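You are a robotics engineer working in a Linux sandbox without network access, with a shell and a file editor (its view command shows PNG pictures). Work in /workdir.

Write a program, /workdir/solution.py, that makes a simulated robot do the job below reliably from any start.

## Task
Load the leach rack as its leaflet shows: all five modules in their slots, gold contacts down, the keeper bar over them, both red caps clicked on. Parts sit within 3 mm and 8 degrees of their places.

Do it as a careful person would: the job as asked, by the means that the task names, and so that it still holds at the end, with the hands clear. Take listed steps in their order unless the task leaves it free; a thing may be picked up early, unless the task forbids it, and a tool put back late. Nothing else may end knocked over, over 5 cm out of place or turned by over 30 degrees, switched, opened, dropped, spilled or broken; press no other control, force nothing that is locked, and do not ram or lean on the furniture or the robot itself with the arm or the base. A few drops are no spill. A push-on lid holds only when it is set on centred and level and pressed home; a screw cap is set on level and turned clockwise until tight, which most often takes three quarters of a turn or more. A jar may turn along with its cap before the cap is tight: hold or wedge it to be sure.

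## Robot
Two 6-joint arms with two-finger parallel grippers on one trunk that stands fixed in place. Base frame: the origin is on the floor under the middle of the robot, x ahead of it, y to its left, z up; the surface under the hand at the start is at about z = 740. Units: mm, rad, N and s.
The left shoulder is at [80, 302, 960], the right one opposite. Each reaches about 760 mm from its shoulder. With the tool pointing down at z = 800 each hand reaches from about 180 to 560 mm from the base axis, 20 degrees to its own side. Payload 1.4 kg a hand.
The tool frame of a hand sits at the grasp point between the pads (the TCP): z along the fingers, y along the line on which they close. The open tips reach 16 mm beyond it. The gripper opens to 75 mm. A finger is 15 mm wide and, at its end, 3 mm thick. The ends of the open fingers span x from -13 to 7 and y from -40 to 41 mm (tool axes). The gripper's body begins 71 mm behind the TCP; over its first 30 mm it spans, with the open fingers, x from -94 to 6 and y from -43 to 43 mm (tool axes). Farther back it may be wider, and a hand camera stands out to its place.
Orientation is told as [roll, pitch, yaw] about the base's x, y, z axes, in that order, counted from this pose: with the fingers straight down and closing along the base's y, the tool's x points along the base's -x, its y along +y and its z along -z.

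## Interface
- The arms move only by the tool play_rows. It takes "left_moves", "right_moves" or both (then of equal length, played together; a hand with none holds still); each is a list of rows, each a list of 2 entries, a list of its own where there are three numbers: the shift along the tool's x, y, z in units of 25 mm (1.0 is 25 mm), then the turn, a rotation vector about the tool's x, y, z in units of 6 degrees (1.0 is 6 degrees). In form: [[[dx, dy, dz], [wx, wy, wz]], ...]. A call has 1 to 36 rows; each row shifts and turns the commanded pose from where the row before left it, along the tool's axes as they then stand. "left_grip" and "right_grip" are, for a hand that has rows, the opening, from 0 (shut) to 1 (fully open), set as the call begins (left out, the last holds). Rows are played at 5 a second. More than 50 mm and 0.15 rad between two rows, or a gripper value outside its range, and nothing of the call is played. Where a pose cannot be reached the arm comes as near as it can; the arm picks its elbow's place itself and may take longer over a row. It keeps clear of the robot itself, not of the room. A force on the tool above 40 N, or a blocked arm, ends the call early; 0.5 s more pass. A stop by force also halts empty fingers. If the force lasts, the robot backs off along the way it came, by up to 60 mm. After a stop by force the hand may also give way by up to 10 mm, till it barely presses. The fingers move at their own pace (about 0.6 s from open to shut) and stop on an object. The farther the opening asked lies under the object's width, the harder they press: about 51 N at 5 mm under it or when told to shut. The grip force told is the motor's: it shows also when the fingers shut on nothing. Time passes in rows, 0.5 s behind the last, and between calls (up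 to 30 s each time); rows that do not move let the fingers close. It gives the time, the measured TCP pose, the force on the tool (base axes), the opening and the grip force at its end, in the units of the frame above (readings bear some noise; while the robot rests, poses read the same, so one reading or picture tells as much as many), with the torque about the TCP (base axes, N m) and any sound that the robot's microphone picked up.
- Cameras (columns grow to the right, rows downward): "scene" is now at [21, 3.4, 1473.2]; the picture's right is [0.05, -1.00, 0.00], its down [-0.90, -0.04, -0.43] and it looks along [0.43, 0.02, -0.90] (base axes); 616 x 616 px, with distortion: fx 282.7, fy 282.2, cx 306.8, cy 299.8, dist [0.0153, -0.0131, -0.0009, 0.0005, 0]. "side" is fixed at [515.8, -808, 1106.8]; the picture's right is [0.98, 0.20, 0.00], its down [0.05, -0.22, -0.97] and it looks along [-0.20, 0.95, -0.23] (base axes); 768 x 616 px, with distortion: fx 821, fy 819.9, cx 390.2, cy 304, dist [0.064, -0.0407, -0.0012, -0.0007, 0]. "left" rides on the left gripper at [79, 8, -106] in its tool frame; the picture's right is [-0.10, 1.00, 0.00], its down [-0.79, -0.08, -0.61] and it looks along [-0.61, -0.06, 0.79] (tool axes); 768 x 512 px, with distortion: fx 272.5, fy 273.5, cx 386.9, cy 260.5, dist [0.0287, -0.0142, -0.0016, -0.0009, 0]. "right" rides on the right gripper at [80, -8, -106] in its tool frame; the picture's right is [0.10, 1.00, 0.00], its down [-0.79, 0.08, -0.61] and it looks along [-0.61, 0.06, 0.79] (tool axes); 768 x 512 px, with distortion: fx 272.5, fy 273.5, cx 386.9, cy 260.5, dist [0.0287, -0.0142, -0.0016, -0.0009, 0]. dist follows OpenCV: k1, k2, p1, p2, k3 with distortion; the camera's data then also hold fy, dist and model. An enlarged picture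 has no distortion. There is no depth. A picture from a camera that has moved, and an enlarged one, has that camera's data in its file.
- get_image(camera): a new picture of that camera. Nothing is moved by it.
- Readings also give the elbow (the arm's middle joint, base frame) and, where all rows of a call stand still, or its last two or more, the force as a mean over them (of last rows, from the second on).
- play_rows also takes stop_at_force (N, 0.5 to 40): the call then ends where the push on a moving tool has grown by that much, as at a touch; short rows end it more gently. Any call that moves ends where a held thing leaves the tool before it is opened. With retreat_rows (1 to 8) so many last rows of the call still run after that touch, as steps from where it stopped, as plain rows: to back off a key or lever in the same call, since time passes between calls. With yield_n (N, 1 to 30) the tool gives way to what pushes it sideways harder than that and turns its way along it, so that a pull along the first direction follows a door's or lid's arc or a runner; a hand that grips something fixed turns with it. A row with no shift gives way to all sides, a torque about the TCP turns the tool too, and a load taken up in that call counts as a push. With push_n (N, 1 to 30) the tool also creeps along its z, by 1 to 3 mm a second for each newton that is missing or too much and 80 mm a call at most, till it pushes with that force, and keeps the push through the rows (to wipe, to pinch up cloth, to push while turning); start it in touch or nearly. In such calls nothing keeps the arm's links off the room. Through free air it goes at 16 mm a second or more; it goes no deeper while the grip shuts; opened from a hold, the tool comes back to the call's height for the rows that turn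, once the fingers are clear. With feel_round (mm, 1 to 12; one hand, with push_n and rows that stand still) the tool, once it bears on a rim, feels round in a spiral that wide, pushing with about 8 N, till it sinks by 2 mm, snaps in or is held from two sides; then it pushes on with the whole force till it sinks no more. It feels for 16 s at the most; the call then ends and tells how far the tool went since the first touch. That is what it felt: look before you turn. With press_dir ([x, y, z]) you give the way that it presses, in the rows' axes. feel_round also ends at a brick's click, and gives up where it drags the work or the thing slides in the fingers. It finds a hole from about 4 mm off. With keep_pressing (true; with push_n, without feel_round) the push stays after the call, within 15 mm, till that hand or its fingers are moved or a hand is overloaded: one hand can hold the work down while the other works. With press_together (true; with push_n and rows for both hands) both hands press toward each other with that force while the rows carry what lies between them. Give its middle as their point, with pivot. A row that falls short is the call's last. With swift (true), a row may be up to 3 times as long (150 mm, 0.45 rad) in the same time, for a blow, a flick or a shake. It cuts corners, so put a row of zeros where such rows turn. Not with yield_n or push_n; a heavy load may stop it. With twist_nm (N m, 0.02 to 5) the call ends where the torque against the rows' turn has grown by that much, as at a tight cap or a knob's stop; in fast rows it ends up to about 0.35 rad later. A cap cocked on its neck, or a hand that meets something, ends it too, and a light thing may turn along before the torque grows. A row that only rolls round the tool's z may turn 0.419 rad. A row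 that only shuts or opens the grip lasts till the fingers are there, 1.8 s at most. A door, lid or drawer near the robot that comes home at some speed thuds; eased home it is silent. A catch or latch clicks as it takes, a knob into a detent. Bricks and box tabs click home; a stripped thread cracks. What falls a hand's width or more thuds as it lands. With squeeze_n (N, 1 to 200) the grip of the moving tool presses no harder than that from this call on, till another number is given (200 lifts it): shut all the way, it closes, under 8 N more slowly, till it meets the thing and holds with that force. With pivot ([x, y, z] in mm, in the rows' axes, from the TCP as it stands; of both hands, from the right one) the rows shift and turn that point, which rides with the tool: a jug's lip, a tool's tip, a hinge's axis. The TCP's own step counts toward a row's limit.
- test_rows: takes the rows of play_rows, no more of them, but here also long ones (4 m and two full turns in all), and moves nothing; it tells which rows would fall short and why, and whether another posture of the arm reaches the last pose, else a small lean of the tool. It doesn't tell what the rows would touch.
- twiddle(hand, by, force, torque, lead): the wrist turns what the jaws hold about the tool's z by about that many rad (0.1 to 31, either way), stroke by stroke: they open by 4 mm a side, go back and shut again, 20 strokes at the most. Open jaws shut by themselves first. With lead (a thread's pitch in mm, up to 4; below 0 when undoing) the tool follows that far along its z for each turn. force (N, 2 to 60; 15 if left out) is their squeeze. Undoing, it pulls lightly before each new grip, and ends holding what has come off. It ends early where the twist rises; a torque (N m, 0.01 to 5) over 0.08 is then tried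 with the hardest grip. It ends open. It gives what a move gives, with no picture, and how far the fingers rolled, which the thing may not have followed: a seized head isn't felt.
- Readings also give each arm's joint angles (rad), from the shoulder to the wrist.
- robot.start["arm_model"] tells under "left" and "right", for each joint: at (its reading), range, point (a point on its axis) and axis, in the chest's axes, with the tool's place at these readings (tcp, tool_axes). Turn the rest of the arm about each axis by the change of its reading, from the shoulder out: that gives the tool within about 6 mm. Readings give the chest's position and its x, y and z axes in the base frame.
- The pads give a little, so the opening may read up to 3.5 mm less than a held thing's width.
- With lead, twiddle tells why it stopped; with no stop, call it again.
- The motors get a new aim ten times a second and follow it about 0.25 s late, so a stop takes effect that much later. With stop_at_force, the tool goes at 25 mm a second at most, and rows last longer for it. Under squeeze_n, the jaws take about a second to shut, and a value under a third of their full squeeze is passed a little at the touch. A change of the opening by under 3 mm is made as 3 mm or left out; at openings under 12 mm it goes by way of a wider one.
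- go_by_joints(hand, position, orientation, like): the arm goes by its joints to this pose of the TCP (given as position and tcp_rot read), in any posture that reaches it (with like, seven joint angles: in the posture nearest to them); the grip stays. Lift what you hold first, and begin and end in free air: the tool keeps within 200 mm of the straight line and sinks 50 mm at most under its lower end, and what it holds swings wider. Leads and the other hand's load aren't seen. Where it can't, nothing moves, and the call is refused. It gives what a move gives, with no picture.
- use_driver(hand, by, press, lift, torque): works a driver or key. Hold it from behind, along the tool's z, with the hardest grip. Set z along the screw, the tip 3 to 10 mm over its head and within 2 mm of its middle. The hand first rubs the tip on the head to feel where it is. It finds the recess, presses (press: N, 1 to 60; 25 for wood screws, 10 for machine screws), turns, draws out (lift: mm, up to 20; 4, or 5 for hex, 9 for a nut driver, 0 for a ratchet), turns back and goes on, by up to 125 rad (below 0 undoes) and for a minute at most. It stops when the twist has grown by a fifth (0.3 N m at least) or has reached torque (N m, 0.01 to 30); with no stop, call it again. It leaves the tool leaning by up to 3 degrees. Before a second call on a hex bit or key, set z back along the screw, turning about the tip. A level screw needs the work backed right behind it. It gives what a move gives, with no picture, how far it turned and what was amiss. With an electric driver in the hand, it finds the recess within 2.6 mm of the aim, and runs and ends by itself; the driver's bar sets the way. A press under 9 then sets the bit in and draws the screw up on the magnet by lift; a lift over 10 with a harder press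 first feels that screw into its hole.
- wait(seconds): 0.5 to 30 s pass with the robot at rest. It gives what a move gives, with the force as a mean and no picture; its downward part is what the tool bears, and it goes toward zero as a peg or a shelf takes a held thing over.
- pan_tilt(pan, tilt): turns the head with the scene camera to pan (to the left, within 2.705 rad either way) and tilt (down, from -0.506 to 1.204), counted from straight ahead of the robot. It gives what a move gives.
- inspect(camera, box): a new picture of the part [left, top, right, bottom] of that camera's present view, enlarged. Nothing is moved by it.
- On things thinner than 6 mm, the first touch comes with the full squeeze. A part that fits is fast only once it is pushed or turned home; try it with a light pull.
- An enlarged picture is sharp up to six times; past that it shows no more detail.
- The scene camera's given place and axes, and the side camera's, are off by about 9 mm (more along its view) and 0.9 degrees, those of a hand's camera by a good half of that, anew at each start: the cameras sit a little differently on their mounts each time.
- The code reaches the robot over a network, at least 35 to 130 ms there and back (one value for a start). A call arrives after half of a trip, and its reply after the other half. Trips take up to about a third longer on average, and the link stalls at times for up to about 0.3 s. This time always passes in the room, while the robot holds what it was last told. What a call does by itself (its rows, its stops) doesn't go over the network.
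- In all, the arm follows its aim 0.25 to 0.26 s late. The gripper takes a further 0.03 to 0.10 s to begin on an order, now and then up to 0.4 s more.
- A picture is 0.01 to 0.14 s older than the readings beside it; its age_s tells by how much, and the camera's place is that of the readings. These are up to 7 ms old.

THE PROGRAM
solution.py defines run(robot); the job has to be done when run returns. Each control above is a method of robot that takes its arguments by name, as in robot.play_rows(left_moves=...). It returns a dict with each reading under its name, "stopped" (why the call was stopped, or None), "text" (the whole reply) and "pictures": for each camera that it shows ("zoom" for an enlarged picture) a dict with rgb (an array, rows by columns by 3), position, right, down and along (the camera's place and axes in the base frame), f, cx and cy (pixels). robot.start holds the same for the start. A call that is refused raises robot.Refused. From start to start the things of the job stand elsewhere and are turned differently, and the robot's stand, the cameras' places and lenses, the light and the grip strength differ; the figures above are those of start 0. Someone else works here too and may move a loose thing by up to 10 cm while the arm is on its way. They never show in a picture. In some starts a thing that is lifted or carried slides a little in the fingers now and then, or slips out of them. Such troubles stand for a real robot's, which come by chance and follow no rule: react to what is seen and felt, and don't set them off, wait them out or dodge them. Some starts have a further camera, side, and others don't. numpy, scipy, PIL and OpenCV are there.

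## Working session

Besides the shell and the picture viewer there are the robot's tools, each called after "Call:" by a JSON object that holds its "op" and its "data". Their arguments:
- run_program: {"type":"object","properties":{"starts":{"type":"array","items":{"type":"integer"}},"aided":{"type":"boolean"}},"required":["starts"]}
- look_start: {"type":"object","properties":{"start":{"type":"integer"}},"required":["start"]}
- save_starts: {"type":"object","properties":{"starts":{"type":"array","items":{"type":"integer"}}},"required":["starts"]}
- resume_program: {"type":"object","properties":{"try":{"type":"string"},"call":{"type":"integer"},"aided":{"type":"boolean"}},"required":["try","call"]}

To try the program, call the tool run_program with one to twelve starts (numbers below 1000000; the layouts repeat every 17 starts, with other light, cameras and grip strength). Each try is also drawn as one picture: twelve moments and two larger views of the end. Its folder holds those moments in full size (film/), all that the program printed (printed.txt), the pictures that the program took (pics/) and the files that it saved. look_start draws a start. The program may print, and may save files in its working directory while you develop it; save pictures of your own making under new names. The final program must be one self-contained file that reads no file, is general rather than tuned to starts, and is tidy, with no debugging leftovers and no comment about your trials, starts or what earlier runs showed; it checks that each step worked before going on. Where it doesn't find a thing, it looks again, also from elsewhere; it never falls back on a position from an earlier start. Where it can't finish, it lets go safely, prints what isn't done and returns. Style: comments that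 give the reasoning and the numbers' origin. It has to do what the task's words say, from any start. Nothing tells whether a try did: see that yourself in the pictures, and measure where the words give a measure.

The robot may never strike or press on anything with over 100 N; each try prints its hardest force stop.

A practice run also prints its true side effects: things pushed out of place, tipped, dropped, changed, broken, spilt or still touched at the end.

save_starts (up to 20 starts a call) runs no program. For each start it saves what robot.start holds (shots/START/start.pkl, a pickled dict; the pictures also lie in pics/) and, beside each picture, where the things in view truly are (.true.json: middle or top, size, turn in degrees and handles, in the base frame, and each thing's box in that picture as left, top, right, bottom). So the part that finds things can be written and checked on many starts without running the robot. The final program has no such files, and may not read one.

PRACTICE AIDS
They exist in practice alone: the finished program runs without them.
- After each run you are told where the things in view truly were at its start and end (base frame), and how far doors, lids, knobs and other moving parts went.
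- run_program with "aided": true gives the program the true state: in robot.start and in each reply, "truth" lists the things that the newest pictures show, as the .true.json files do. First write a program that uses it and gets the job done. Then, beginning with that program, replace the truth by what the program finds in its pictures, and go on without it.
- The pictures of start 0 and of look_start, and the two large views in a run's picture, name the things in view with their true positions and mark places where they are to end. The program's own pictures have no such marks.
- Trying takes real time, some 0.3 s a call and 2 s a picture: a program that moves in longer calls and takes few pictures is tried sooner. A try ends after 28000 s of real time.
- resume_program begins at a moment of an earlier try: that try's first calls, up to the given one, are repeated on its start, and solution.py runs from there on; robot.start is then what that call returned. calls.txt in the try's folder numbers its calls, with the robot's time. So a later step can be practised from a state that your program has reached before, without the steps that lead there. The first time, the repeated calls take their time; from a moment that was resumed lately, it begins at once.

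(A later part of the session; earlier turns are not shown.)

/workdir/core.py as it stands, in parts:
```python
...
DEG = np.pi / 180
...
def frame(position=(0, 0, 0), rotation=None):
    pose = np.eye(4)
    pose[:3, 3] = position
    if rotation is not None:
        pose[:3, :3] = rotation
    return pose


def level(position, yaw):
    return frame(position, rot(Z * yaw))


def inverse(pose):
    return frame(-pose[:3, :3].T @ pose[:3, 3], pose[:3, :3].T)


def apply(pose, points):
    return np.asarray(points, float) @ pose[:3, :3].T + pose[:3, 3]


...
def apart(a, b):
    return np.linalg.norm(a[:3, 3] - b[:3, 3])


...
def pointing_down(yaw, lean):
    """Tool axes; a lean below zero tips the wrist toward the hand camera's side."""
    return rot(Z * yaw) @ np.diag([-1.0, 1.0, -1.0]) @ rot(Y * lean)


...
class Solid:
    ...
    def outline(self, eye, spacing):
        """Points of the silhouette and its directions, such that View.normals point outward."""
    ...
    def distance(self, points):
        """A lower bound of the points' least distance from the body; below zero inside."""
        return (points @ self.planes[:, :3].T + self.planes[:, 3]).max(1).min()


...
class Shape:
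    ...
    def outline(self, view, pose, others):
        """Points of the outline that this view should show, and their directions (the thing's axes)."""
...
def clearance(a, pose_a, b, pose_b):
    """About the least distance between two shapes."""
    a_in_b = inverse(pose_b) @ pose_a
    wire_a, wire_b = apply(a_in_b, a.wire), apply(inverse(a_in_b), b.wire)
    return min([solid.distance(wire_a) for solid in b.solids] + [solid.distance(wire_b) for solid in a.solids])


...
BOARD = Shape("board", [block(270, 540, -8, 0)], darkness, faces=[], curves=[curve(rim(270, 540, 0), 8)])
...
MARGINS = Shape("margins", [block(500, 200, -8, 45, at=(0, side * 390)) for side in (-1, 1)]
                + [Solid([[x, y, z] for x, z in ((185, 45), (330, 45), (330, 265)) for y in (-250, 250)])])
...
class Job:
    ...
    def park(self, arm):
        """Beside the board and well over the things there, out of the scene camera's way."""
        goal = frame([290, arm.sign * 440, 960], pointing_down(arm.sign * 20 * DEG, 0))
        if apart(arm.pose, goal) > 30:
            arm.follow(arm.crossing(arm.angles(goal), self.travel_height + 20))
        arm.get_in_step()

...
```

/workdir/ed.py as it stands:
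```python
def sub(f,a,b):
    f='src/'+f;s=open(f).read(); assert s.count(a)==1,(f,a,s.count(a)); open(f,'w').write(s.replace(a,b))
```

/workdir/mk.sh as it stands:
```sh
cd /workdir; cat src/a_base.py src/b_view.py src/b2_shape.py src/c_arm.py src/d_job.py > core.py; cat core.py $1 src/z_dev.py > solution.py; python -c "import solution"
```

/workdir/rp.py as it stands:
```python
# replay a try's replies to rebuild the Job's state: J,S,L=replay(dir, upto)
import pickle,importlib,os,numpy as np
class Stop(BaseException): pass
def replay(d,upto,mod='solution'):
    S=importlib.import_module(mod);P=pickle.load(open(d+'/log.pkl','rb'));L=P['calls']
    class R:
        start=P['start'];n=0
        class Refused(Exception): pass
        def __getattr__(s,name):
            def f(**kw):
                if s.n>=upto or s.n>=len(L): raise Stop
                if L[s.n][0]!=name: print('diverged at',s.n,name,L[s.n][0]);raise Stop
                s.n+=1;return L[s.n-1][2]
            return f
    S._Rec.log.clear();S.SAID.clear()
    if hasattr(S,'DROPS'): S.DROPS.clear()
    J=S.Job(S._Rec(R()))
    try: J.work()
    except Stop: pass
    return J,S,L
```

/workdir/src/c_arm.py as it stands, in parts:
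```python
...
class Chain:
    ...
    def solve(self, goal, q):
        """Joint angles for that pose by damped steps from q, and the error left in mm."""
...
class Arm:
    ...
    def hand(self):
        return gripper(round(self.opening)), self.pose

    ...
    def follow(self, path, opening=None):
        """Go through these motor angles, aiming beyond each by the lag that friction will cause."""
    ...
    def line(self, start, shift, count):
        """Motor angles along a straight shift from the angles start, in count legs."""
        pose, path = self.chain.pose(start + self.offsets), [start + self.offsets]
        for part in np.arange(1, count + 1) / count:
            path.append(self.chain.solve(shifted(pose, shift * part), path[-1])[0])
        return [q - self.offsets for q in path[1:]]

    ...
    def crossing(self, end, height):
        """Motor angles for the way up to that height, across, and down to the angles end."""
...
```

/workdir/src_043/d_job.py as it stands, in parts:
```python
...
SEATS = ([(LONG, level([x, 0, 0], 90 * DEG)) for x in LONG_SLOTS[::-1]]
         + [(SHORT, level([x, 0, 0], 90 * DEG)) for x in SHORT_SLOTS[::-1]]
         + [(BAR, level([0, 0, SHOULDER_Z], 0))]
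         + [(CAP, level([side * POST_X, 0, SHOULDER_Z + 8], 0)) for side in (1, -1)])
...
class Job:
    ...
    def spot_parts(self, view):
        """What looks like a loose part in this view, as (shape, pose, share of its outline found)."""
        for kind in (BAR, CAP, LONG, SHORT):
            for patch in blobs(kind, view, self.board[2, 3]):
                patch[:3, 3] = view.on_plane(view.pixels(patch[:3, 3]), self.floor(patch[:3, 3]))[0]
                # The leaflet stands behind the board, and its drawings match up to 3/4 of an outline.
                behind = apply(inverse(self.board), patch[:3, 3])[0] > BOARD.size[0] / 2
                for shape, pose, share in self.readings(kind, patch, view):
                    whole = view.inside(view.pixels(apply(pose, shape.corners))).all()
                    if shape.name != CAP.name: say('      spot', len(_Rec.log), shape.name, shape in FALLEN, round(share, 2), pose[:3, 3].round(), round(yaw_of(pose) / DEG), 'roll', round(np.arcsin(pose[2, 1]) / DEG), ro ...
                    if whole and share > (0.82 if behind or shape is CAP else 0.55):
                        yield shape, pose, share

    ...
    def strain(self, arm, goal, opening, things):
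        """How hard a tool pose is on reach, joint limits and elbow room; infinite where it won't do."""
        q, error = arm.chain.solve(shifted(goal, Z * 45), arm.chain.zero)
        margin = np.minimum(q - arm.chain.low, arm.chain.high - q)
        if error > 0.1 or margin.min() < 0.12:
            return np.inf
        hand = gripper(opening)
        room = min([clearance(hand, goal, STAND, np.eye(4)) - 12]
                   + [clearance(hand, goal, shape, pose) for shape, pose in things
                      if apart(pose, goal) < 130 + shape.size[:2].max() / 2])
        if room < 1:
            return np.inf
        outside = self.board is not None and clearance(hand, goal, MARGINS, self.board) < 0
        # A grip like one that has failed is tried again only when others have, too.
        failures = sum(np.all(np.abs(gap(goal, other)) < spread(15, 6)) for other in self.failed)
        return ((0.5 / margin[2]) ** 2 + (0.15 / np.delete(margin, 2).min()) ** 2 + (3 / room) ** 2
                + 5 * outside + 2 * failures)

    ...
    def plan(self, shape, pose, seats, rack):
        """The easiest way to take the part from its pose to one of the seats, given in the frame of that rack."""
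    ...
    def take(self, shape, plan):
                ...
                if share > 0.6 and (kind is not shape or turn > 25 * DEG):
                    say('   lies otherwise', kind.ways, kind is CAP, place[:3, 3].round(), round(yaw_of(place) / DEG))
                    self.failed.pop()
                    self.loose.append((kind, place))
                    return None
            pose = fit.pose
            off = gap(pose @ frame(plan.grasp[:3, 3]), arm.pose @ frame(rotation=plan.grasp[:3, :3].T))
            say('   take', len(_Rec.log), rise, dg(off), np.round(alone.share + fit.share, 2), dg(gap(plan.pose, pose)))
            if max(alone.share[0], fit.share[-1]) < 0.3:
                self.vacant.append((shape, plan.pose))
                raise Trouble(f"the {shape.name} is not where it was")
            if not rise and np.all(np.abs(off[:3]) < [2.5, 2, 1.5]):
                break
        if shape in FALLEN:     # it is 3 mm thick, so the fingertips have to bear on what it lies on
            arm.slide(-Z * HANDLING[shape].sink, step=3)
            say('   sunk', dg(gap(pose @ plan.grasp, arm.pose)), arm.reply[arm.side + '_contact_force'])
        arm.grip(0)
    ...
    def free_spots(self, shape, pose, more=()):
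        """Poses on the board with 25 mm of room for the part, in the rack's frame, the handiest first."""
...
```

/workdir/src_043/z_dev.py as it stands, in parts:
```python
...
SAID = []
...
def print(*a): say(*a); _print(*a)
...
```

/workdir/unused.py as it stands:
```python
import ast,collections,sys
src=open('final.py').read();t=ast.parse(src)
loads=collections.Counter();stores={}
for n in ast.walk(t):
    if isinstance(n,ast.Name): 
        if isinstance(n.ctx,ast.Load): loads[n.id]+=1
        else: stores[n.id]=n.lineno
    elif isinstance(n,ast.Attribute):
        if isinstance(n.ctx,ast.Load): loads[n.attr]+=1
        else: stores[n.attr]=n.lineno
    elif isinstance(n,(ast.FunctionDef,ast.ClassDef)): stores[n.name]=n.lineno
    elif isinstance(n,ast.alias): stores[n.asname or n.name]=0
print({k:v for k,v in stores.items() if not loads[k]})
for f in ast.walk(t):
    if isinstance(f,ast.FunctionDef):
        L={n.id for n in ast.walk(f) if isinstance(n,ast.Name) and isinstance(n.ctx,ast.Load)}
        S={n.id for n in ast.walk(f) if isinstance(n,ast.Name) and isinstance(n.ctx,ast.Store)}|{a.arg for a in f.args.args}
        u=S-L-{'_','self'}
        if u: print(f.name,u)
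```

```bash
cd /workdir && python - <<'E'
from ed import sub
sub('d_job.py','''                # The leaflet stands behind the board, and its drawings match up to 3/4 of an outline.
                behind = apply(inverse(self.board), patch[:3, 3])[0] > BOARD.size[0] / 2
''','''                place = apply(inverse(self.board), patch[:3, 3])[:2]
                if np.any(np.abs(place) > BOARD.size[:2] / 2 + 140):
                    continue        # the parts lie on the board or at its edge, and are moved by 10 cm at most
                # The leaflet stands behind the board, and its drawings match up to 3/4 of an outline.
                behind = place[0] > BOARD.size[0] / 2
''')
sub('d_job.py','''        outside = self.board is not None and clearance(hand, goal, MARGINS, self.board) < 0
''','''        # A finger in the margins may well find room there, but hardly the whole hand with its camera.
        outside = 0 if self.board is None else sum(
            margin.distance(apply(inverse(self.board) @ goal, solid.wire)) < 0
            for solid, margin in itertools.product(hand.solids, MARGINS.solids))
''')
sub('d_job.py','+ 5 * outside + 2 * failures','+ 3 * outside + 2 * failures')
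sub('d_job.py','''            if max(alone.share[0], fit.share[-1]) < 0.3:''','''            if max(alone.share[0], fit.share[-1]) < (0.3 if rise else 0.2):''')
E
sh mk.sh; cat > t49.py <<'E'
# plans for far lying caps with the state of 046_817
from rp import *
import time
J,S,L=replay('runs/046_start817',20,'solution')
S.np.set_printoptions(precision=1)
import pickle
J.rack=S.level([517,-84,755],0);J.board=S.level([487,-84,747],0);J.seated=S.SEATS[:7];J.loose=[];J.holders=[]
for x,y in((702,-358),(655,-344),(643,-287),(690,-250),(600,-365),(660,200)):
  o=[]
  for yaw in range(-90,90,30):
    pose=S.level([x,y,739],yaw*S.DEG);J.loose=[(S.CAP_ON_SIDE,pose)]
    spot=J.free_spots(S.CAP,pose)[0]
    p=J.plan(S.CAP_ON_SIDE,pose,[spot@S.level([0,0,0],a*S.DEG) for a in range(0,360,90)],J.rack)
    if p.arm is None: o.append('none');continue
    g=p.pose@p.grasp;eye=S.apply(S.inverse(J.board),(g@p.arm.mount)[:3,3])
    o.append('%.0f(l%.0f eye %.0f %.0f %.0f)'%(p.cost,np.degrees(np.arccos(-g[2,2])),*eye))
  print(x,y,' '.join(o),flush=True)
E
timeout 560 python t49.py
```

```text
702 -358 16(l42 eye 77 -285 43) 17(l50 eye 98 -354 23) 15(l50 eye 87 -212 23) 16(l42 eye 77 -285 43) 17(l50 eye 98 -354 23) 15(l50 eye 87 -212 23)
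655 -344 6(l32 eye 37 -271 66) 6(l42 eye 90 -145 43) 4(l32 eye 50 -204 66) 6(l32 eye 37 -271 66) 6(l42 eye 90 -145 43) 4(l32 eye 50 -204 66)
643 -287 3(l32 eye 25 -214 66) 3(l32 eye 48 -277 66) 3(l32 eye 38 -147 66) 3(l32 eye 25 -214 66) 3(l32 eye 48 -277 66) 3(l32 eye 38 -147 66)
690 -250 10(l42 eye 65 -177 43) 12(l50 eye 86 -246 23) 12(l50 eye 75 -104 23) 10(l42 eye 65 -177 43) 12(l50 eye 86 -246 23) 12(l50 eye 75 -104 23)
600 -365 none none none none none none
660 200 12(l32 eye 39 295 61) 11(l42 eye 46 223 37) 13(l32 eye 63 361 61) 12(l32 eye 39 295 61) 11(l42 eye 46 223 37) 13(l32 eye 63 361 61)
```

```bash
cd /workdir && cat > e_short.py <<'E'

def _w(self):
    for arm in self.arms: self.park(arm)
    arm = self.arms[1]
    for x, y, yaw, lean in ((655, -344, 55, -22), (640, -330, 60, -12), (660, -320, 30, -22), (700, -358, 0, -32), (630, -340, 70, -12)):
        for z in (850,):
            goal = frame([x, y, z], pointing_down(yaw * DEG, lean * DEG))
            q, e = arm.chain.solve(goal, arm.chain.zero)
            arm.chain.low[2] = 0.04
            far = arm.line(q, X * 30, 2)[-1]
            try:
                arm.follow(arm.crossing(far, 900))
            except Trouble as t: print(t)
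            a = apart(arm.pose, arm.chain.pose(far))
            self.park(arm)
            print(round(e, 1), far[2].round(2), 'at goal', round(a, 1), 'parked', round(apart(arm.pose, frame([290, -440, 960])), 1), [l for l in SAID if 'FELL' in l], self.head.link.out_of_step); SAID.clear()
            arm.chain.low[2] = 0.2
    raise SystemError('done')
Job.work = _w
E
sh mk.sh e_short.py
```

```text
(no output)
```

Call:
{"op": "run_program", "data": {"starts": [817]}}

```text
start 817: the program ran to its end; ended at 63 s after 14 calls; force stops 0; side effects: none; picture: runs/048_start817/film.png
truly, at the start (base frame, mm): scrap module middle [490.0, 55.0, 764.0], turned 0.0 degrees; laptop scrap module middle [530.0, -210.0, 763.0], turned 0.0 degrees; scrap module middle [490.0, 100.0, 764.0], turned 0.0 degrees; laptop scrap module middle [530.0, -255.0, 763.0], turned 0.0 degrees; scrap module middle [490.0, 145.0, 764.0], turned 0.0 degrees; keeper bar middle [343.0, -215.0, 760.0], turned 23.0 degrees; post cap middle [643.0, -287.0, 748.0], turned -87.0 degrees; post cap middle [445.0, -289.0, 756.0], turned -164.0 degrees; rack kit board middle [490.0, -80.0, 749.0], turned -90.0 degrees; folded scrub top middle [509.0, -524.0, 769.0], turned -89.0 degrees; leach rack middle [520.0, -80.0, 776.0], turned -90.0 degrees; folded scrub top middle [526.0, -519.0, 749.0], turned -91.0 degrees; blue scrub top middle [520.0, 385.0, 758.0], its own corners (two of the hem, then the upper outer ends) [[437.0, 581.0, 742.0], [304.0, 230.0, 741.0], [613.0, 164.0, 741.0], [581.0, 663.0, 747.0]], the middle of its top edge [635.0, 385.0, 752.0], 38% lying open
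truly, at the end (base frame, mm): scrap module middle [490.0, 55.0, 764.0], turned 0.0 degrees; laptop scrap module middle [530.0, -210.0, 763.0], turned 0.0 degrees; scrap module middle [490.0, 100.0, 764.0], turned 0.0 degrees; laptop scrap module middle [530.0, -255.0, 763.0], turned 0.0 degrees; scrap module middle [490.0, 145.0, 764.0], turned 0.0 degrees; keeper bar middle [343.0, -215.0, 760.0], turned 23.0 degrees; post cap middle [643.0, -287.0, 748.0], turned -87.0 degrees; post cap middle [445.0, -289.0, 756.0], turned -164.0 degrees; folded scrub top middle [506.0, -526.0, 769.0], turned -88.0 degrees; blue scrub top middle [520.0, 385.0, 758.0], its own corners (two of the hem, then the upper outer ends) [[437.0, 581.0, 742.0], [304.0, 230.0, 741.0], [613.0, 164.0, 741.0], [581.0, 663.0, 747.0]], the middle of its top edge [635.0, 385.0, 752.0], 38% lying open; folded scrub top middle [525.0, -519.0, 749.0], turned -91.0 degrees
98.7 0.44 at goal 4.9 parked 3.5 [] set()
91.6 0.44 at goal 7.6 parked 3.9 ['FELL SHORT 5 17 28'] {'left'}
80.3 0.44 at goal 8.8 parked 4.1 [] {'left'}
104.0 0.44 at goal 21.5 parked 2.5 [] {'left'}
76.8 0.44 at goal 8.7 parked 2.6 [] {'left'}
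END done
```

```bash
cd /workdir && ls && cat final.sh mk.sh && wc -l src/*.py && diff -ru src_043 src | head -300
```

```text
a1.py
a2.py
a3.py
a4.py
a5.py
a6.py
a7.py
a8.py
caps.pkl
ck.py
core.py
dp.py
dr.py
drops.pkl
dv.py
dv2.py
e1.py
e2.py
e3.py
e4.py
e5.py
e6.py
e7.py
e8.py
e9.py
e_block.py
e_drop.py
e_lim.py
e_mv.py
e_nudge.py
e_scrub.py
e_short.py
e_sp.py
ed.py
explib.py
final.py
final.sh
final_030.py
final_035.py
final_043.py
fing.pkl
id.npy
idp.npy
ims.pkl
kin.py
lay.py
lp.py
mk.sh
mont.py
o.txt
o1.txt
o2.txt
old040.py
pics
pm.py
reach.py
rp.py
runs
seatchk.pkl
sf.py
shots
solution.py
solution_dev029.py
src
src_018
src_021
src_028
src_029
src_033
src_036
src_037
src_040
src_043
st.py
start0
t1.py
t10.py
t11.py
t12.py
t13.py
t14.py
t15.py
t16.py
t17.py
t18.py
t19.py
t2.py
t20.py
t21.py
t22.py
t23.py
t24.py
t25.py
t26.py
t27.py
t28.py
t29.py
t3.py
t30.py
t31.py
t32.py
t33.py
t34.py
t35.py
t36.py
t37.py
t38.py
t39.py
t4.py
t40.py
t41.py
t42.py
t43.py
t44.py
t45.py
t46.py
t47.py
t48.py
t49.py
t5.py
t6.py
t7.py
t8.py
t9.py
ta.py
unused.py
v
v1.py
v2.py
v3.py
cd /workdir; cat src/a_base.py src/b_view.py src/b2_shape.py src/c_arm.py src/d_job.py | grep -v "say(" > final.py; python -c "import final"
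cd /workdir; cat src/a_base.py src/b_view.py src/b2_shape.py src/c_arm.py src/d_job.py > core.py; cat core.py $1 src/z_dev.py > solution.py; python -c "import solution"
   93 src/a_base.py
  284 src/b2_shape.py
  141 src/b_view.py
  259 src/c_arm.py
  908 src/d_job.py
   53 src/z_dev.py
 1738 total
diff -ru src_043/c_arm.py src/c_arm.py
--- src_043/c_arm.py	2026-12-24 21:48:00.994373315 +0000
+++ src/c_arm.py	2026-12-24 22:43:08.158802474 +0000
@@ -114,10 +114,10 @@
             raise Trouble(f"the {self.side} arm does not reach {goal[:3, 3].round()}")
         return q - self.offsets
 
-    def play(self, aims, opening=None, **options):
+    def play(self, aims, opening=None):
         """Play rows through these motor angles; long legs are cut into rows of allowed length."""
-        rows = []
-        for aim in aims:
+        rows, rest = [], []
+        for number, aim in enumerate(aims, 1):
             count = 1
             while True:
                 poses = [self.command] + [self.chain.pose(q) for q in np.linspace(self.aim, aim, count + 1)[1:]]
@@ -128,15 +128,20 @@
                     break
                 count = int(count * excess) + 1
             rows += [[list(step[:3] / 25), list(step[3:] / (6 * DEG))] for step in steps]
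+            rest += [aims[number:]] * count
             self.aim, self.command = np.array(aim), poses[-1]
-        if opening is not None:
-            options[self.side + "_grip"] = opening / FULL_OPENING
+        grip = {} if opening is None else {self.side + "_grip": opening / FULL_OPENING}
         for first in range(0, len(rows), 36):
-            self.take_reading(self.link.call("play_rows", **{self.side + "_moves": rows[first:first + 36]}, **options))
-            if self.reply["stopped"]:
-                self.wanted = self.aim = self.motors
-                self.command = self.chain.pose(self.aim)
+            self.take_reading(self.link.call("play_rows", **{self.side + "_moves": rows[first:first + 36]}, **grip))
+            # Near full stretch a row may fall short. That ends the call, too, but the way may go on from there.
+            short = re.search(r"out of reach.*?row (\d+)", self.reply["text"])
+            if self.reply["stopped"] or short:
+                self.aim, self.command = self.motors, self.chain.pose(self.motors)
                 self.link.out_of_step.update(("left", "right"))
+                if not self.reply["stopped"]:
+                    say('FELL SHORT', len(_Rec.log), short[1], len(rows))
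+                    return self.play(rest[first + int(short[1]) - 1], opening)
+                self.wanted = self.motors
                 return False
         return True
 
@@ -153,7 +158,7 @@
             if not self.reply["stopped"]:
                 self.link.out_of_step.remove(self.side)
 
-    def follow(self, path, opening=None, **options):
+    def follow(self, path, opening=None):
         """Go through these motor angles, aiming beyond each by the lag that friction will cause."""
         aims, last = [], self.wanted
         for q in path:
@@ -164,14 +169,14 @@
             aims.append(q - self.lags())
             last = q
         self.wanted = last
-        if not self.play(aims + aims[-1:], opening, **options):
+        if not self.play(aims + aims[-1:], opening):
             raise Trouble(f"the {self.side} arm was stopped: {self.reply['stopped']}")
 
     def lags(self):
         return np.where(self.sides > 0, self.lag[1], self.lag[-1])
 
-    def grip(self, opening, **options):
-        self.play([self.aim], opening, **options)
+    def grip(self, opening):
+        self.play([self.aim], opening)
 
     def line(self, start, shift, count):
         """Motor angles along a straight shift from the angles start, in count legs."""
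@@ -180,8 +185,8 @@
             path.append(self.chain.solve(shifted(pose, shift * part), path[-1])[0])
         return [q - self.offsets for q in path[1:]]
 
-    def slide(self, shift, step=12.0, **options):
-        self.follow(self.line(self.wanted, shift, int(np.linalg.norm(shift) / step) + 1), **options)
+    def slide(self, shift, step=12.0):
+        self.follow(self.line(self.wanted, shift, int(np.linalg.norm(shift) / step) + 1))
 
     def crossing(self, end, height):
         """Motor angles for the way up to that height, across, and down to the angles end."""
diff -ru src_043/d_job.py src/d_job.py
--- src_043/d_job.py	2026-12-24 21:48:00.994439329 +0000
+++ src/d_job.py	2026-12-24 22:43:59.755782665 +0000
@@ -359,8 +359,11 @@
         for kind in (BAR, CAP, LONG, SHORT):
             for patch in blobs(kind, view, self.board[2, 3]):
                 patch[:3, 3] = view.on_plane(view.pixels(patch[:3, 3]), self.floor(patch[:3, 3]))[0]
+                place = apply(inverse(self.board), patch[:3, 3])[:2]
+                if np.any(np.abs(place) > BOARD.size[:2] / 2 + 140):
+                    continue        # the parts lie on the board or at its edge, and are moved by 10 cm at most
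                 # The leaflet stands behind the board, and its drawings match up to 3/4 of an outline.
-                behind = apply(inverse(self.board), patch[:3, 3])[0] > BOARD.size[0] / 2
+                behind = place[0] > BOARD.size[0] / 2
                 for shape, pose, share in self.readings(kind, patch, view):
                     whole = view.inside(view.pixels(apply(pose, shape.corners))).all()
                     if shape.name != CAP.name: say('      spot', len(_Rec.log), shape.name, shape in FALLEN, round(share, 2), pose[:3, 3].round(), round(yaw_of(pose) / DEG), 'roll', round(np.arcsin(pose[2, 1]) / DEG), round(np.arcsin(pose[2, 0]) / DEG))
@@ -463,11 +466,14 @@
                       if apart(pose, goal) < 130 + shape.size[:2].max() / 2])
         if room < 1:
             return np.inf
-        outside = self.board is not None and clearance(hand, goal, MARGINS, self.board) < 0
+        # A finger in the margins may well find room there, but hardly the whole hand with its camera.
+        outside = 0 if self.board is None else sum(
+            margin.distance(apply(inverse(self.board) @ goal, solid.wire)) < 0
+            for solid, margin in itertools.product(hand.solids, MARGINS.solids))
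         # A grip like one that has failed is tried again only when others have, too.
         failures = sum(np.all(np.abs(gap(goal, other)) < spread(15, 6)) for other in self.failed)
         return ((0.5 / margin[2]) ** 2 + (0.15 / np.delete(margin, 2).min()) ** 2 + (3 / room) ** 2
-                + 5 * outside + 2 * failures)
+                + 3 * outside + 2 * failures)
 
     def grips(self, shape):
         """All ways to grip the thing, as (cost, arm, grasp, opening)."""
@@ -530,7 +536,7 @@
             pose = fit.pose
             off = gap(pose @ frame(plan.grasp[:3, 3]), arm.pose @ frame(rotation=plan.grasp[:3, :3].T))
             say('   take', len(_Rec.log), rise, dg(off), np.round(alone.share + fit.share, 2), dg(gap(plan.pose, pose)))
-            if max(alone.share[0], fit.share[-1]) < 0.3:
+            if max(alone.share[0], fit.share[-1]) < (0.3 if rise else 0.2):
                 self.vacant.append((shape, plan.pose))
                 raise Trouble(f"the {shape.name} is not where it was")
             if not rise and np.all(np.abs(off[:3]) < [2.5, 2, 1.5]):
```

```bash
cd /workdir && sh final.sh && awk 'length>120' final.py; python unused.py; wc -l final.py; cat final.py | sed -n 1,520p
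```

```text
{'run': 1652, '__init__': 966, '_': 1190}
1662 final.py
"""Load the leach rack in the leaflet's order: three long modules, two short ones, the keeper bar, two caps.

The arms' readings are off by millimetres and degrees, and a slot leaves about one millimetre, so
all is done by sight. Models of the parts are fitted to the edges in the pictures. Looks at the
rack first tie arms and cameras together. Then each part is found by its colour, measured from
near by, gripped, held over its seat until the cameras agree that it is in line, and let down.
After each step the scene camera counts what sits in the rack, and the first empty seat is next.
A part that has been moved or has slipped out is looked for anew: a fallen cap is stood up, and
a fallen module is turned upright by one hand for the other to seat.

Lengths are in mm and angles in rad, unless they are multiplied by DEG.
"""
import collections
import contextlib
import functools
import itertools
import re

import cv2
import numpy as np
from scipy.optimize import least_squares
from scipy.spatial import ConvexHull
from scipy.spatial.transform import Rotation

DEG = np.pi / 180
X, Y, Z = np.eye(3)


class Trouble(Exception):
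    """A step that cannot be finished; the text says what is amiss."""


# ---------------------------------------------------------------- poses (4 x 4, mm)

def rot(vector):
    return cv2.Rodrigues(np.asarray(vector, float))[0]


def rotvec(matrix):
    return Rotation.from_matrix(matrix).as_rotvec()


def frame(position=(0, 0, 0), rotation=None):
    pose = np.eye(4)
    pose[:3, 3] = position
    if rotation is not None:
        pose[:3, :3] = rotation
    return pose


def level(position, yaw):
    return frame(position, rot(Z * yaw))


def inverse(pose):
    return frame(-pose[:3, :3].T @ pose[:3, 3], pose[:3, :3].T)


def apply(pose, points):
    return np.asarray(points, float) @ pose[:3, :3].T + pose[:3, 3]


def shifted(pose, shift):
    return frame(shift) @ pose


def nudged(pose, step):
    """The pose after a shift step[:3] and a turn step[3:] in its own axes."""
    return pose @ frame(step[:3], rot(step[3:]))


def gap(a, b):
    """The step that takes pose a to pose b."""
    step = inverse(a) @ b
    return np.r_[step[:3, 3], rotvec(step[:3, :3])]


def apart(a, b):
    return np.linalg.norm(a[:3, 3] - b[:3, 3])


def yaw_of(pose):
    return np.arctan2(pose[1, 0], pose[0, 0])


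def unit(vectors):
    return vectors / np.linalg.norm(vectors, axis=-1, keepdims=True)


def pointing_down(yaw, lean):
    """Tool axes; a lean below zero tips the wrist toward the hand camera's side."""
    return rot(Z * yaw) @ np.diag([-1.0, 1.0, -1.0]) @ rot(Y * lean)


# ---------------------------------------------------------------- pictures

def given_pose(picture):
    axes = np.array([picture["right"], picture["down"], picture["along"]]).T
    return frame(picture["position"], Rotation.from_matrix(axes).as_matrix())


class View:
    """A picture with its lens, the best known pose of its camera, and the hand that is in the way."""

    def __init__(self, picture, pose, hiding=()):
        self.hiding = list(hiding)
        self.rgb = picture["rgb"].astype(np.float32)
        self.size = np.array(self.rgb.shape[1::-1])
        self.focal = np.array([picture["f"], picture.get("fy", picture["f"])], float)
        self.centre = np.array([picture["cx"], picture["cy"]], float)
        self.dist = np.array(picture.get("dist", np.zeros(5)), float)
        self.pose = pose
        self.tints = {}

    def tinted(self, tint):
        if tint not in self.tints:
            self.tints[tint] = tint(cv2.GaussianBlur(self.rgb, (0, 0), 0.8)).astype(np.float32)
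        return self.tints[tint]

    @property
    def eye(self):
        return self.pose[:3, 3]

    def pixels(self, points, pose=None):
        pose = self.pose if pose is None else pose
        local = (np.asarray(points, float) - pose[:3, 3]) @ pose[:3, :3]
        depth = np.maximum(local[..., 2], 1.0)
        x, y = local[..., 0] / depth, local[..., 1] / depth
        k1, k2, p1, p2, k3 = self.dist
        r = np.minimum(x * x + y * y, 3.5)      # the lens model holds only inside the picture
        radial = 1 + r * (k1 + r * (k2 + r * k3))
        bent = np.stack([x * radial + 2 * p1 * x * y + p2 * (r + 2 * x * x),
                         y * radial + 2 * p2 * x * y + p1 * (r + 2 * y * y)], -1)
        return bent * self.focal + self.centre

    def on_plane(self, pixels, z):
        """Where the rays through these pixels reach height z."""
        lens = np.array([[self.focal[0], 0, self.centre[0]], [0, self.focal[1], self.centre[1]], [0, 0, 1]])
        flat = cv2.undistortPoints(np.asarray(pixels, float).reshape(-1, 1, 2), lens, self.dist)[:, 0]
        rays = np.c_[flat, np.ones(len(flat))] @ self.pose[:3, :3].T
        return self.eye + rays * ((z - self.eye[2]) / np.minimum(rays[:, 2], -1e-3))[:, None]

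    def inside(self, pixels, margin=2):
        return np.all((pixels > margin) & (pixels < self.size - 1 - margin), axis=-1)

    def scale(self, points):
        """Pixels to a millimetre at these points."""
        return self.focal[0] / np.maximum((np.asarray(points) - self.eye) @ self.pose[:3, 2], 1.0)

    def normals(self, points, directions, pose=None):
        """Pixels of points on edges, and the edges' normals in the picture."""
        pixels = self.pixels(points, pose)
        along = unit(self.pixels(points + 0.1 * directions, pose) - pixels + 1e-12)
        return pixels, np.c_[along[:, 1], -along[:, 0]]


def sample(image, pixels):
    flat = pixels.reshape(-1, 2).astype(np.float32)
    padded = np.vstack([flat, np.zeros((1000 - len(flat) % 1000, 2), np.float32)])     # remap wants a grid
    values = cv2.remap(image, padded.reshape(-1, 1000, 2), None, cv2.INTER_LINEAR,
                       borderMode=cv2.BORDER_REPLICATE)
    return values.reshape((-1,) + image.shape[2:])[:len(flat)].reshape(pixels.shape[:-1] + image.shape[2:])


def steepest_rise(image, pixels, normals, reach):
    """Along each normal, the place where the image rises most, and by how much in a pixel."""
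    steps = np.arange(-reach - 0.5, reach + 0.51, 0.5)
    profile = sample(image, pixels[:, None] + normals[:, None] * steps[:, None])
    rise = profile[:, 2:] - profile[:, :-2]
    best = np.clip(rise.argmax(1), 1, rise.shape[1] - 2)
    before, peak, after = (rise[np.arange(len(rise)), best + k] for k in (-1, 0, 1))
    between = np.clip(0.5 * (before - after) / np.minimum(before - 2 * peak + after, -1e-6), -1, 1)
    return pixels + normals * (steps[1:-1][best] + 0.5 * between)[:, None], peak


# ---------------------------------------------------------------- hand camera against its fingers

# The hand cameras as designed (tool frame); the true mounts differ by some millimetres.
MOUNTS = {"left": frame([79.66, 7.98, -106.26], rot([-0.4968, -0.5475, 1.60134])),
          "right": frame([79.47, -7.68, -106.93], rot([-0.53363, -0.4838, 1.41516]))}

# Edges of the fingers that the hand camera sees, measured in its pictures: both ends as
# (x, distance from the pad's face, z), the finger that has the edge (0 both, 1 the plain one,
# 2 the one with the toothed rail), the side on which the background lies, and the sample count.
FINGER_EDGES = [((7.0, 2.84, 14.03), (7.06, 6.57, -7.21), 0, 1, 8),
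                ((7.27, 7.13, -12.03), (7.32, 20.02, -42.99), 0, 1, 14),
                ((1.07, 0.24, 15.53), (-5.1, 0.15, 14.71), 0, -1, 3),
                ((-7.96, -0.12, 10.96), (-35.25, 1.25, -19.78), 0, -1, 12),
                ((3.01, 24.68, -62.82), (-24.01, 24.38, -62.97), 1, 1, 10),
                ((5.96, 24.19, -57.98), (5.75, 24.36, -66.98), 2, 1, 4),
                ((1.98, 25.31, -69.63), (-15.04, 25.3, -69.62), 2, 1, 6),
                ((7.89, -27.0, -64.73), (7.74, -17.0, -64.63), 2, 1, 5),
                ((6.39, 0.62, 15.26), (4.39, 0.02, 15.26), 0, -1, 1)]
FULL_OPENING = 75.0


def find_mount(side, views):
    """The hand camera's pose in the tool frame, from the outline of the open fingers."""
    points, directions = [], []
    for (start, end, owner, sense, count), finger in itertools.product(FINGER_EDGES, (-1, 1)):
        if owner in (0, 1 if (finger < 0) == (side == "left") else 2):
            line = np.linspace(start, end, 2 * count + 1)[1::2]
            points.append((line + Y * FULL_OPENING / 2) * [1, finger, 1])
            directions += [unit(np.subtract(end, start) * [1, finger, 1]) * sense * finger] * count
    points, directions = np.vstack(points), np.array(directions)

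    # Over several pictures the background averages out, while the dark fingers stay.
    view = views[0]
    mean = np.mean([each.rgb for each in views], axis=0)
    grey = cv2.cvtColor(mean, cv2.COLOR_RGB2GRAY)
    soft = cv2.GaussianBlur(np.log(grey + 15), (0, 0), 2.5)
    slope = np.dstack([cv2.Sobel(soft, -1, 1, 0), cv2.Sobel(soft, -1, 0, 1)]) / 8
    shifts = np.array(list(itertools.product(np.arange(-18, 18.1, 1.5), repeat=3)))
    normals = view.normals(points, directions, MOUNTS[side])[1]
    tried = view.pixels(points - shifts[:, None], MOUNTS[side])
    score = np.clip((sample(slope, tried) * normals).sum(-1), -0.02, 0.05).mean(1)
    score -= 0.03 * sample(np.log(grey + 15) + mean.std(-1) / 8, tried - 4 * normals).mean(1)

    def mount(x):
        return frame(MOUNTS[side][:3, 3] + x[:3], rot(x[3:]) @ MOUNTS[side][:3, :3])

    x = np.r_[shifts[score.argmax()], 0, 0, 0]
    grey = cv2.GaussianBlur(grey, (0, 0), 0.7)
    for reach in (8, 6, 4, 2.5):
        pixels, normals = view.normals(points, directions, mount(x))
        edges, rise = steepest_rise(grey, pixels, normals, reach)

        def misfit(x):
            across = ((view.pixels(points, mount(x)) - edges) * normals).sum(1)
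            return np.r_[across[rise > 4] / (reach / 8), x[:3] / 6, x[3:] / 0.005]

        x = least_squares(misfit, x, loss="cauchy").x
    return mount(x)


# ---------------------------------------------------------------- shapes, and fitting them to pictures

class Solid:
    """A convex body, given by its corners."""

    def __init__(self, corners):
        self.corners = np.asarray(corners, float)
        hull = ConvexHull(self.corners)
        self.planes = np.unique(hull.equations.round(6), axis=0)
        self.edges = []
        for face, (simplex, neighbours) in enumerate(zip(hull.simplices, hull.neighbors)):
            for k, other in enumerate(neighbours):
                normals = hull.equations[[face, other], :3]
                if other > face and normals[0] @ normals[1] < 0.9999:
                    self.edges.append((*self.corners[np.delete(simplex, k)], normals))
        self.wire = np.vstack([self.corners] + [spaced(a, b, 5) for a, b, _ in self.edges])

    def outline(self, eye, spacing):
        """Points of the silhouette and its directions, such that View.normals point outward."""
        points, directions = [], []
        for a, b, normals in self.edges:
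            facing = normals @ (eye - a)
            if facing[0] * facing[1] < 0:
                line = spaced(a, b, spacing)
                points.append(line)
                directions += [unit(b - a) * np.sign(np.cross(b - a, a - eye) @ normals.sum(0))] * len(line)
        return np.vstack(points), np.array(directions)

    def blocks(self, eye, points, margin, depth=1.0):
        """Whether the body, grown by margin, lies on the rays from the eye to depth times as far as the points."""
        room = margin - self.planes[:, :3] @ eye - self.planes[:, 3]
        rate = (points - eye) @ self.planes[:, :3].T + 1e-9
        enters = np.where(rate < 0, room / rate, 0).max(1)
        leaves = np.where(rate > 0, room / rate, depth).min(1)
        return (enters > 0) & (enters < np.minimum(leaves, depth))

    def distance(self, points):
        """A lower bound of the points' least distance from the body; below zero inside."""
        return (points @ self.planes[:, :3].T + self.planes[:, 3]).max(1).min()


def spaced(a, b, spacing):
    count = int(np.linalg.norm(b - a) / spacing) + 1
    return np.linspace(a, b, 2 * count + 1)[1::2]


def rim(length, width, radius, z=0.0, at=(0, 0)):
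    """Corners of a rounded rectangle, counterclockwise."""
    corners = []
    for k, (sx, sy) in enumerate([(1, 1), (-1, 1), (-1, -1), (1, -1)]):
        for angle in (k + np.linspace(0, 1, 6 if radius else 1)) * np.pi / 2:
            corners.append([at[0] + sx * (length / 2 - radius) + radius * np.cos(angle),
                            at[1] + sy * (width / 2 - radius) + radius * np.sin(angle), z])
    corners = np.array(corners)
    return corners[np.linalg.norm(corners - np.roll(corners, 1, 0), axis=1) > 1e-6]


def block(length, width, low, high, radius=0.0, at=(0, 0)):
    return Solid(np.vstack([rim(length, width, radius, z, at) for z in (low, high)]))


def rod(width, low, high, at=(0, 0)):
    return block(width, width, low, high, width / 2, at)


def curve(corners, spacing):
    """Points and directions along a closed line on a face that looks up; outward if counterclockwise."""
    legs = [(spaced(a, b, spacing), unit(a - b)) for a, b in zip(corners, np.roll(corners, -1, 0))]
    return np.vstack([line for line, _ in legs]), np.vstack([[way] * len(line) for line, way in legs])


class Shape:
    """A thing's bodies, and what tells it from its surroundings in a picture.

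    tint makes an image that is higher on the thing than beside it. The thing is fitted by the
    silhouette of its faces (all bodies unless told) and by the closed curves on its top, sampled
    every spacing mm. It is looked for among patches of that image, each kind given by its level
    and least width. ways is the number of turns about z in which it looks the same.
    """

    def __init__(self, name, solids, tint=None, faces=None, curves=(), spacing=2.5, patches=(), ways=2):
        self.name, self.solids, self.tint, self.curves = name, solids, tint, curves
        self.spacing, self.patches, self.ways, self.round = spacing, patches, ways, ways > 2
        self.faces = solids if faces is None else faces
        self.corners = np.vstack([solid.corners for solid in solids])
        self.wire = np.vstack([solid.wire for solid in solids])
        self.size = np.ptp(self.corners, axis=0)

    def outline(self, view, pose, others):
        """Points of the outline that this view should show, and their directions (the thing's axes)."""
        eye = apply(inverse(pose), view.eye)
        pieces = []
        for face in self.faces:
            points, directions = face.outline(eye, self.spacing)
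            free = np.ones(len(points), bool)
            for other in self.faces:
                if other is not face:
                    free &= ~other.blocks(eye, points, 0.5, depth=3)
            pieces.append((points[free], directions[free]))
        for points, directions in self.curves:
            free = np.ones(len(points), bool)
            for solid in self.solids:
                free &= ~solid.blocks(eye, points + Z * 0.7, 0.5)
            pieces.append((points[free], directions[free]))
        points, directions = (np.vstack(part) for part in zip(*pieces))
        world = apply(pose, points)
        free = view.inside(view.pixels(world), 4)
        for shape, place in [*others, *view.hiding]:
            free &= ~shape.hides(place, view, world)
        return points[free], directions[free]

    def hides(self, pose, view, points):
        eye, points = apply(inverse(pose), view.eye), apply(inverse(pose), points)
        return np.any([solid.blocks(eye, points, 0.6) for solid in self.solids], axis=0)


def clearance(a, pose_a, b, pose_b):
    """About the least distance between two shapes."""
    a_in_b = inverse(pose_b) @ pose_a
    wire_a, wire_b = apply(a_in_b, a.wire), apply(inverse(a_in_b), b.wire)
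    return min([solid.distance(wire_a) for solid in b.solids] + [solid.distance(wire_b) for solid in a.solids])


def search(shape, pose, view, others, steps, blur):
    """Of the poses these steps away, the one whose outline lies best on edges in the view."""
    points, directions = shape.outline(view, pose, others)
    if len(points) < 8:
        return pose
    points, directions = points[::len(points) // 120 + 1], directions[::len(points) // 120 + 1]
    blur = max(blur * view.scale(pose[:3, 3]), 1.0)
    soft = cv2.GaussianBlur(view.tinted(shape.tint), (0, 0), blur)
    normals = view.normals(apply(pose, points), directions @ pose[:3, :3].T)[1]
    moved = Rotation.from_rotvec(steps[:, 3:]).as_matrix() @ points.T + steps[:, :3, None]
    pixels = view.pixels(apply(pose, moved.transpose(0, 2, 1)))
    drop = sample(soft, pixels - normals * blur) - sample(soft, pixels + normals * blur)
    # The root counts many faint edges for more than a few strong ones.
    return nudged(pose, steps[(np.sign(drop) * np.sqrt(np.abs(drop))).mean(1).argmax()])


def grid(**spans):
    """All steps with x, y, z, roll, pitch or yaw = (limit, pitch of the grid)."""
    axes = [np.arange(-round(spans[name][0] / spans[name][1]), round(spans[name][0] / spans[name][1]) + 1)
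            * spans[name][1] if name in spans else [0.0] for name in ("x", "y", "z", "roll", "pitch", "yaw")]
    return np.stack(np.meshgrid(*axes, indexing="ij"), -1).reshape(-1, 6)


def spread(shift, turn):
    """Standard deviations of a pose along (mm) and about (degrees) its own axes."""
    return np.r_[np.broadcast_to(shift, 3), np.broadcast_to(turn, 3) * DEG]


class Fit:
    """A shape's pose from its edges in some views, held to the prior where they tell nothing.

    share is the part of the expected outline that was found in each view.
    """

    def __init__(self, shape, prior, prior_doubt, views, others=(), start=None, reaches=(3.0, 1.5, 0.8)):
        self.pose = prior if start is None else start
        for reach in reaches:
            edges = [self.edges(shape, view, others, reach) for view in views]
            for _ in range(4):
                information = np.diag(prior_doubt ** -2.0)
                pull = information @ gap(self.pose, prior)
                self.share = []
                for view, (points, found, normals, strong) in zip(views, edges):
                    world = apply(self.pose, points)
                    pixels, scale = view.pixels(world), view.scale(world)
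                    off = ((found - pixels) * normals).sum(1) / scale
                    rates = np.stack([((view.pixels(world + 0.01 * axis) - pixels) * normals).sum(1)
                                      for axis in self.pose[:3, :3].T], 1) / (0.01 * scale[:, None])
                    rows = np.c_[rates, np.cross(points, rates)]
                    noise = np.hypot(0.15, 0.4 / scale)
                    # Neighbouring points err alike, so a view counts as a dozen readings at most.
                    weight = strong / (1 + (off / np.maximum(noise, reach / 3)) ** 2) ** 2
                    weight *= min(1, 12 / max(len(points), 1)) / noise ** 2
                    # Sheen and shadow shrink or swell a whole outline by some 0.3 mm; that part of
                    # the misfit is taken out, lest it be read as distance.
                    swell = weight / (weight.sum() + 0.3 ** -2)
                    rows, off = rows - swell @ rows, off - swell @ off
                    information += rows.T @ (rows * weight[:, None])
                    pull += rows.T @ (weight * off)
                    self.share.append(np.sum(strong & (np.abs(off) < np.hypot(0.5, 1.7 / scale)))
                                      / max(len(points), 12))
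                self.pose = nudged(self.pose, np.linalg.solve(information, pull))

    def edges(self, shape, view, others, reach):
        points, directions = shape.outline(view, self.pose, others)
        pixels, normals = view.normals(apply(self.pose, points), directions @ self.pose[:3, :3].T)
        if not len(points):
            return points, pixels, normals, np.zeros(0, bool)
        image = view.tinted(shape.tint)
        scale = view.scale(self.pose[:3, 3])
        found, _ = steepest_rise(-image, pixels, normals, max(reach * scale, 2.0))
        across = normals * max(0.5 * scale, 1.5)
        drop = sample(image, found - across) - sample(image, found + across)
        return points, found, normals, drop > 1


# Tints are scaled so that a drop of 1 across an edge is well above the grain.
def brightness(rgb):
    grey = rgb.mean(-1)
    return grey / (0.08 * np.percentile(grey, 90))


def darkness(rgb):
    return -brightness(rgb)


def greenness(rgb):
    return (rgb[..., 1] - rgb[..., 2]) / (rgb.mean(-1) + 25) / 0.07


def blueness(rgb):
    return (rgb[..., 2] - rgb[..., 1]) / (rgb.mean(-1) + 25) / 0.06


def redness(rgb):
    return (rgb[..., 0] - rgb[..., 1]) / (rgb.mean(-1) + 25) / 0.15


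# The kit's sizes in mm, measured in the cameras' pictures. Each part's frame has its origin in
# the middle of its underside and x along its length.
PLATE_Z = 756.0     # the top at about 740, plus the board and the rack's plate of 8 mm each
HOLES = [(x, y) for x in (-33, -11, 11, 33) for y in (-48, -16, 16, 48)]
POST_X, SHOULDER_Z, PIN_TIP_Z, SOCKET_Z = 68.0, 31.0, 48.5, 14.0
LONG_SLOTS, SHORT_SLOTS = (-44, 0, 44), (-22, 22)

RACK = Shape("rack",
             [block(156, 152, -8, 0, 8)]
             + [block(12, 13, 0, SOCKET_Z, at=(x, side * y))
                for slots, y in ((LONG_SLOTS, 65), (SHORT_SLOTS, 32)) for x in slots for side in (-1, 1)]
             + [rod(width, 0, top, (side * POST_X, 0))
                for width, top in ((12, SHOULDER_Z), (6, PIN_TIP_Z)) for side in (-1, 1)],
             brightness, faces=[],
             curves=[curve(rim(156, 152, 8), 4)]
             + [curve(rim(8, 8, 4, at=hole)[::-2], 4) for hole in HOLES],
             patches=[(8, 20), (10, 20)])
LONG = Shape("long module", [block(133.3, 3, 0, 30)], greenness, faces=[block(133.3, 1.3, 0, 30)],
             patches=[(2, 0), (3.5, 0)])
SHORT = Shape("short module", [block(67.6, 3, 0, 30)], blueness, faces=[block(67.6, 1.2, 3, 30)], spacing=1.5,
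              patches=[(1.2, 0), (2, 0), (3, 0)])
BAR = Shape("keeper bar", [block(156, 22, 0, 8, 4), block(50, 12, 8, 28, 2)], blueness,
            curves=[curve(rim(7, 7, 3.5, 8, (side * POST_X, 0))[::-1], 2) for side in (-1, 1)],
            patches=[(3, 9), (5, 9), (9, 9)])
CAP = Shape("cap", [Solid(np.vstack([rim(width, width, width / 2, z)
                                     for width, z in ((14.6, 0), (15.6, 1), (15.6, 15), (14, 16))]))],
            redness, spacing=1.5, patches=[(3, 6)], ways=12)
# A cap that has fallen over: on its side with the hole toward -x, or with the hole up.
CAP_MIDDLE = Z * 7.9
CAP_ON_SIDE, CAP_HOLE_UP = (
    Shape("cap", [Solid(apply(frame(CAP_MIDDLE, rot(Y * turn * DEG)), CAP.corners - CAP_MIDDLE))],
          redness, spacing=1.5, ways=ways) for turn, ways in ((90, 1), (180, 12)))
# A module that has fallen flat, its contacts toward -y. UPRIGHT is its usual frame within this one.
UPRIGHT = frame([0, -15, 1.5], rot(-X * 90 * DEG))
LONG_FLAT, SHORT_FLAT = (
    Shape(module.name, [Solid(apply(UPRIGHT, module.corners))], module.tint, spacing=module.spacing,
          faces=[Solid(apply(UPRIGHT, module.faces[0].corners))], patches=module.patches, ways=1)
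    for module in (LONG, SHORT))
FALLEN = {LONG_FLAT: LONG, SHORT_FLAT: SHORT}
BOARD = Shape("board", [block(270, 540, -8, 0)], darkness, faces=[], curves=[curve(rim(270, 540, 0), 8)])
STAND = Shape("robot's stand", [block(270, 900, 700, 875, at=(35, 0))])     # in the base frame
TABLE = Shape("table", [block(700, 900, -16, -8)])      # in the board's frame, as is the next
# Where things that are not part of the job may be: clothes beside the board, the leaflet's slope behind it.
MARGINS = Shape("margins", [block(500, 200, -8, 45, at=(0, side * 390)) for side in (-1, 1)]
                + [Solid([[x, y, z] for x, z in ((185, 45), (330, 45), (330, 265)) for y in (-250, 250)])])
HOLDERS = {module: Shape("holders", [block(13, 12, 0, 11, at=(side * (module.size[0] / 2 - 1.7), 0))
                                     for side in (-1, 1)]) for module in (LONG, SHORT)}


@functools.lru_cache(None)
def gripper(opening):
    """Fingers, body, wrist and camera in the tool frame (see FINGER_EDGES and the robot's data)."""
    camera = apply(frame([79, 0, -106], rot(-Y * 38 * DEG)), block(32, 46, -30, 5).corners)
    solids = [block(100, 86, -110, -71, at=(-44, 0)), rod(70, -200, -110, (-44, 0)),
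              Solid(camera), block(70, 20, -135, -100, at=(30, 0))]
    # A finger's sections from its end up: z, x of its back, thickness.
    sections = [(15.5, -6, 2.8), (-9, -26, 6.8), (-43, -58, 20), (-71, -84, 25)]
    for finger, piece in itertools.product((-1, 1), (sections[:2], sections[1:])):
        solids.append(Solid([[x, finger * (opening / 2 + y), z] for z, back, thick in piece
                             for x, y in ((7, 0), (7, thick), (back, 0), (back, thick / 2))]))
    return Shape("gripper", solids)


# ---------------------------------------------------------------- arms
```

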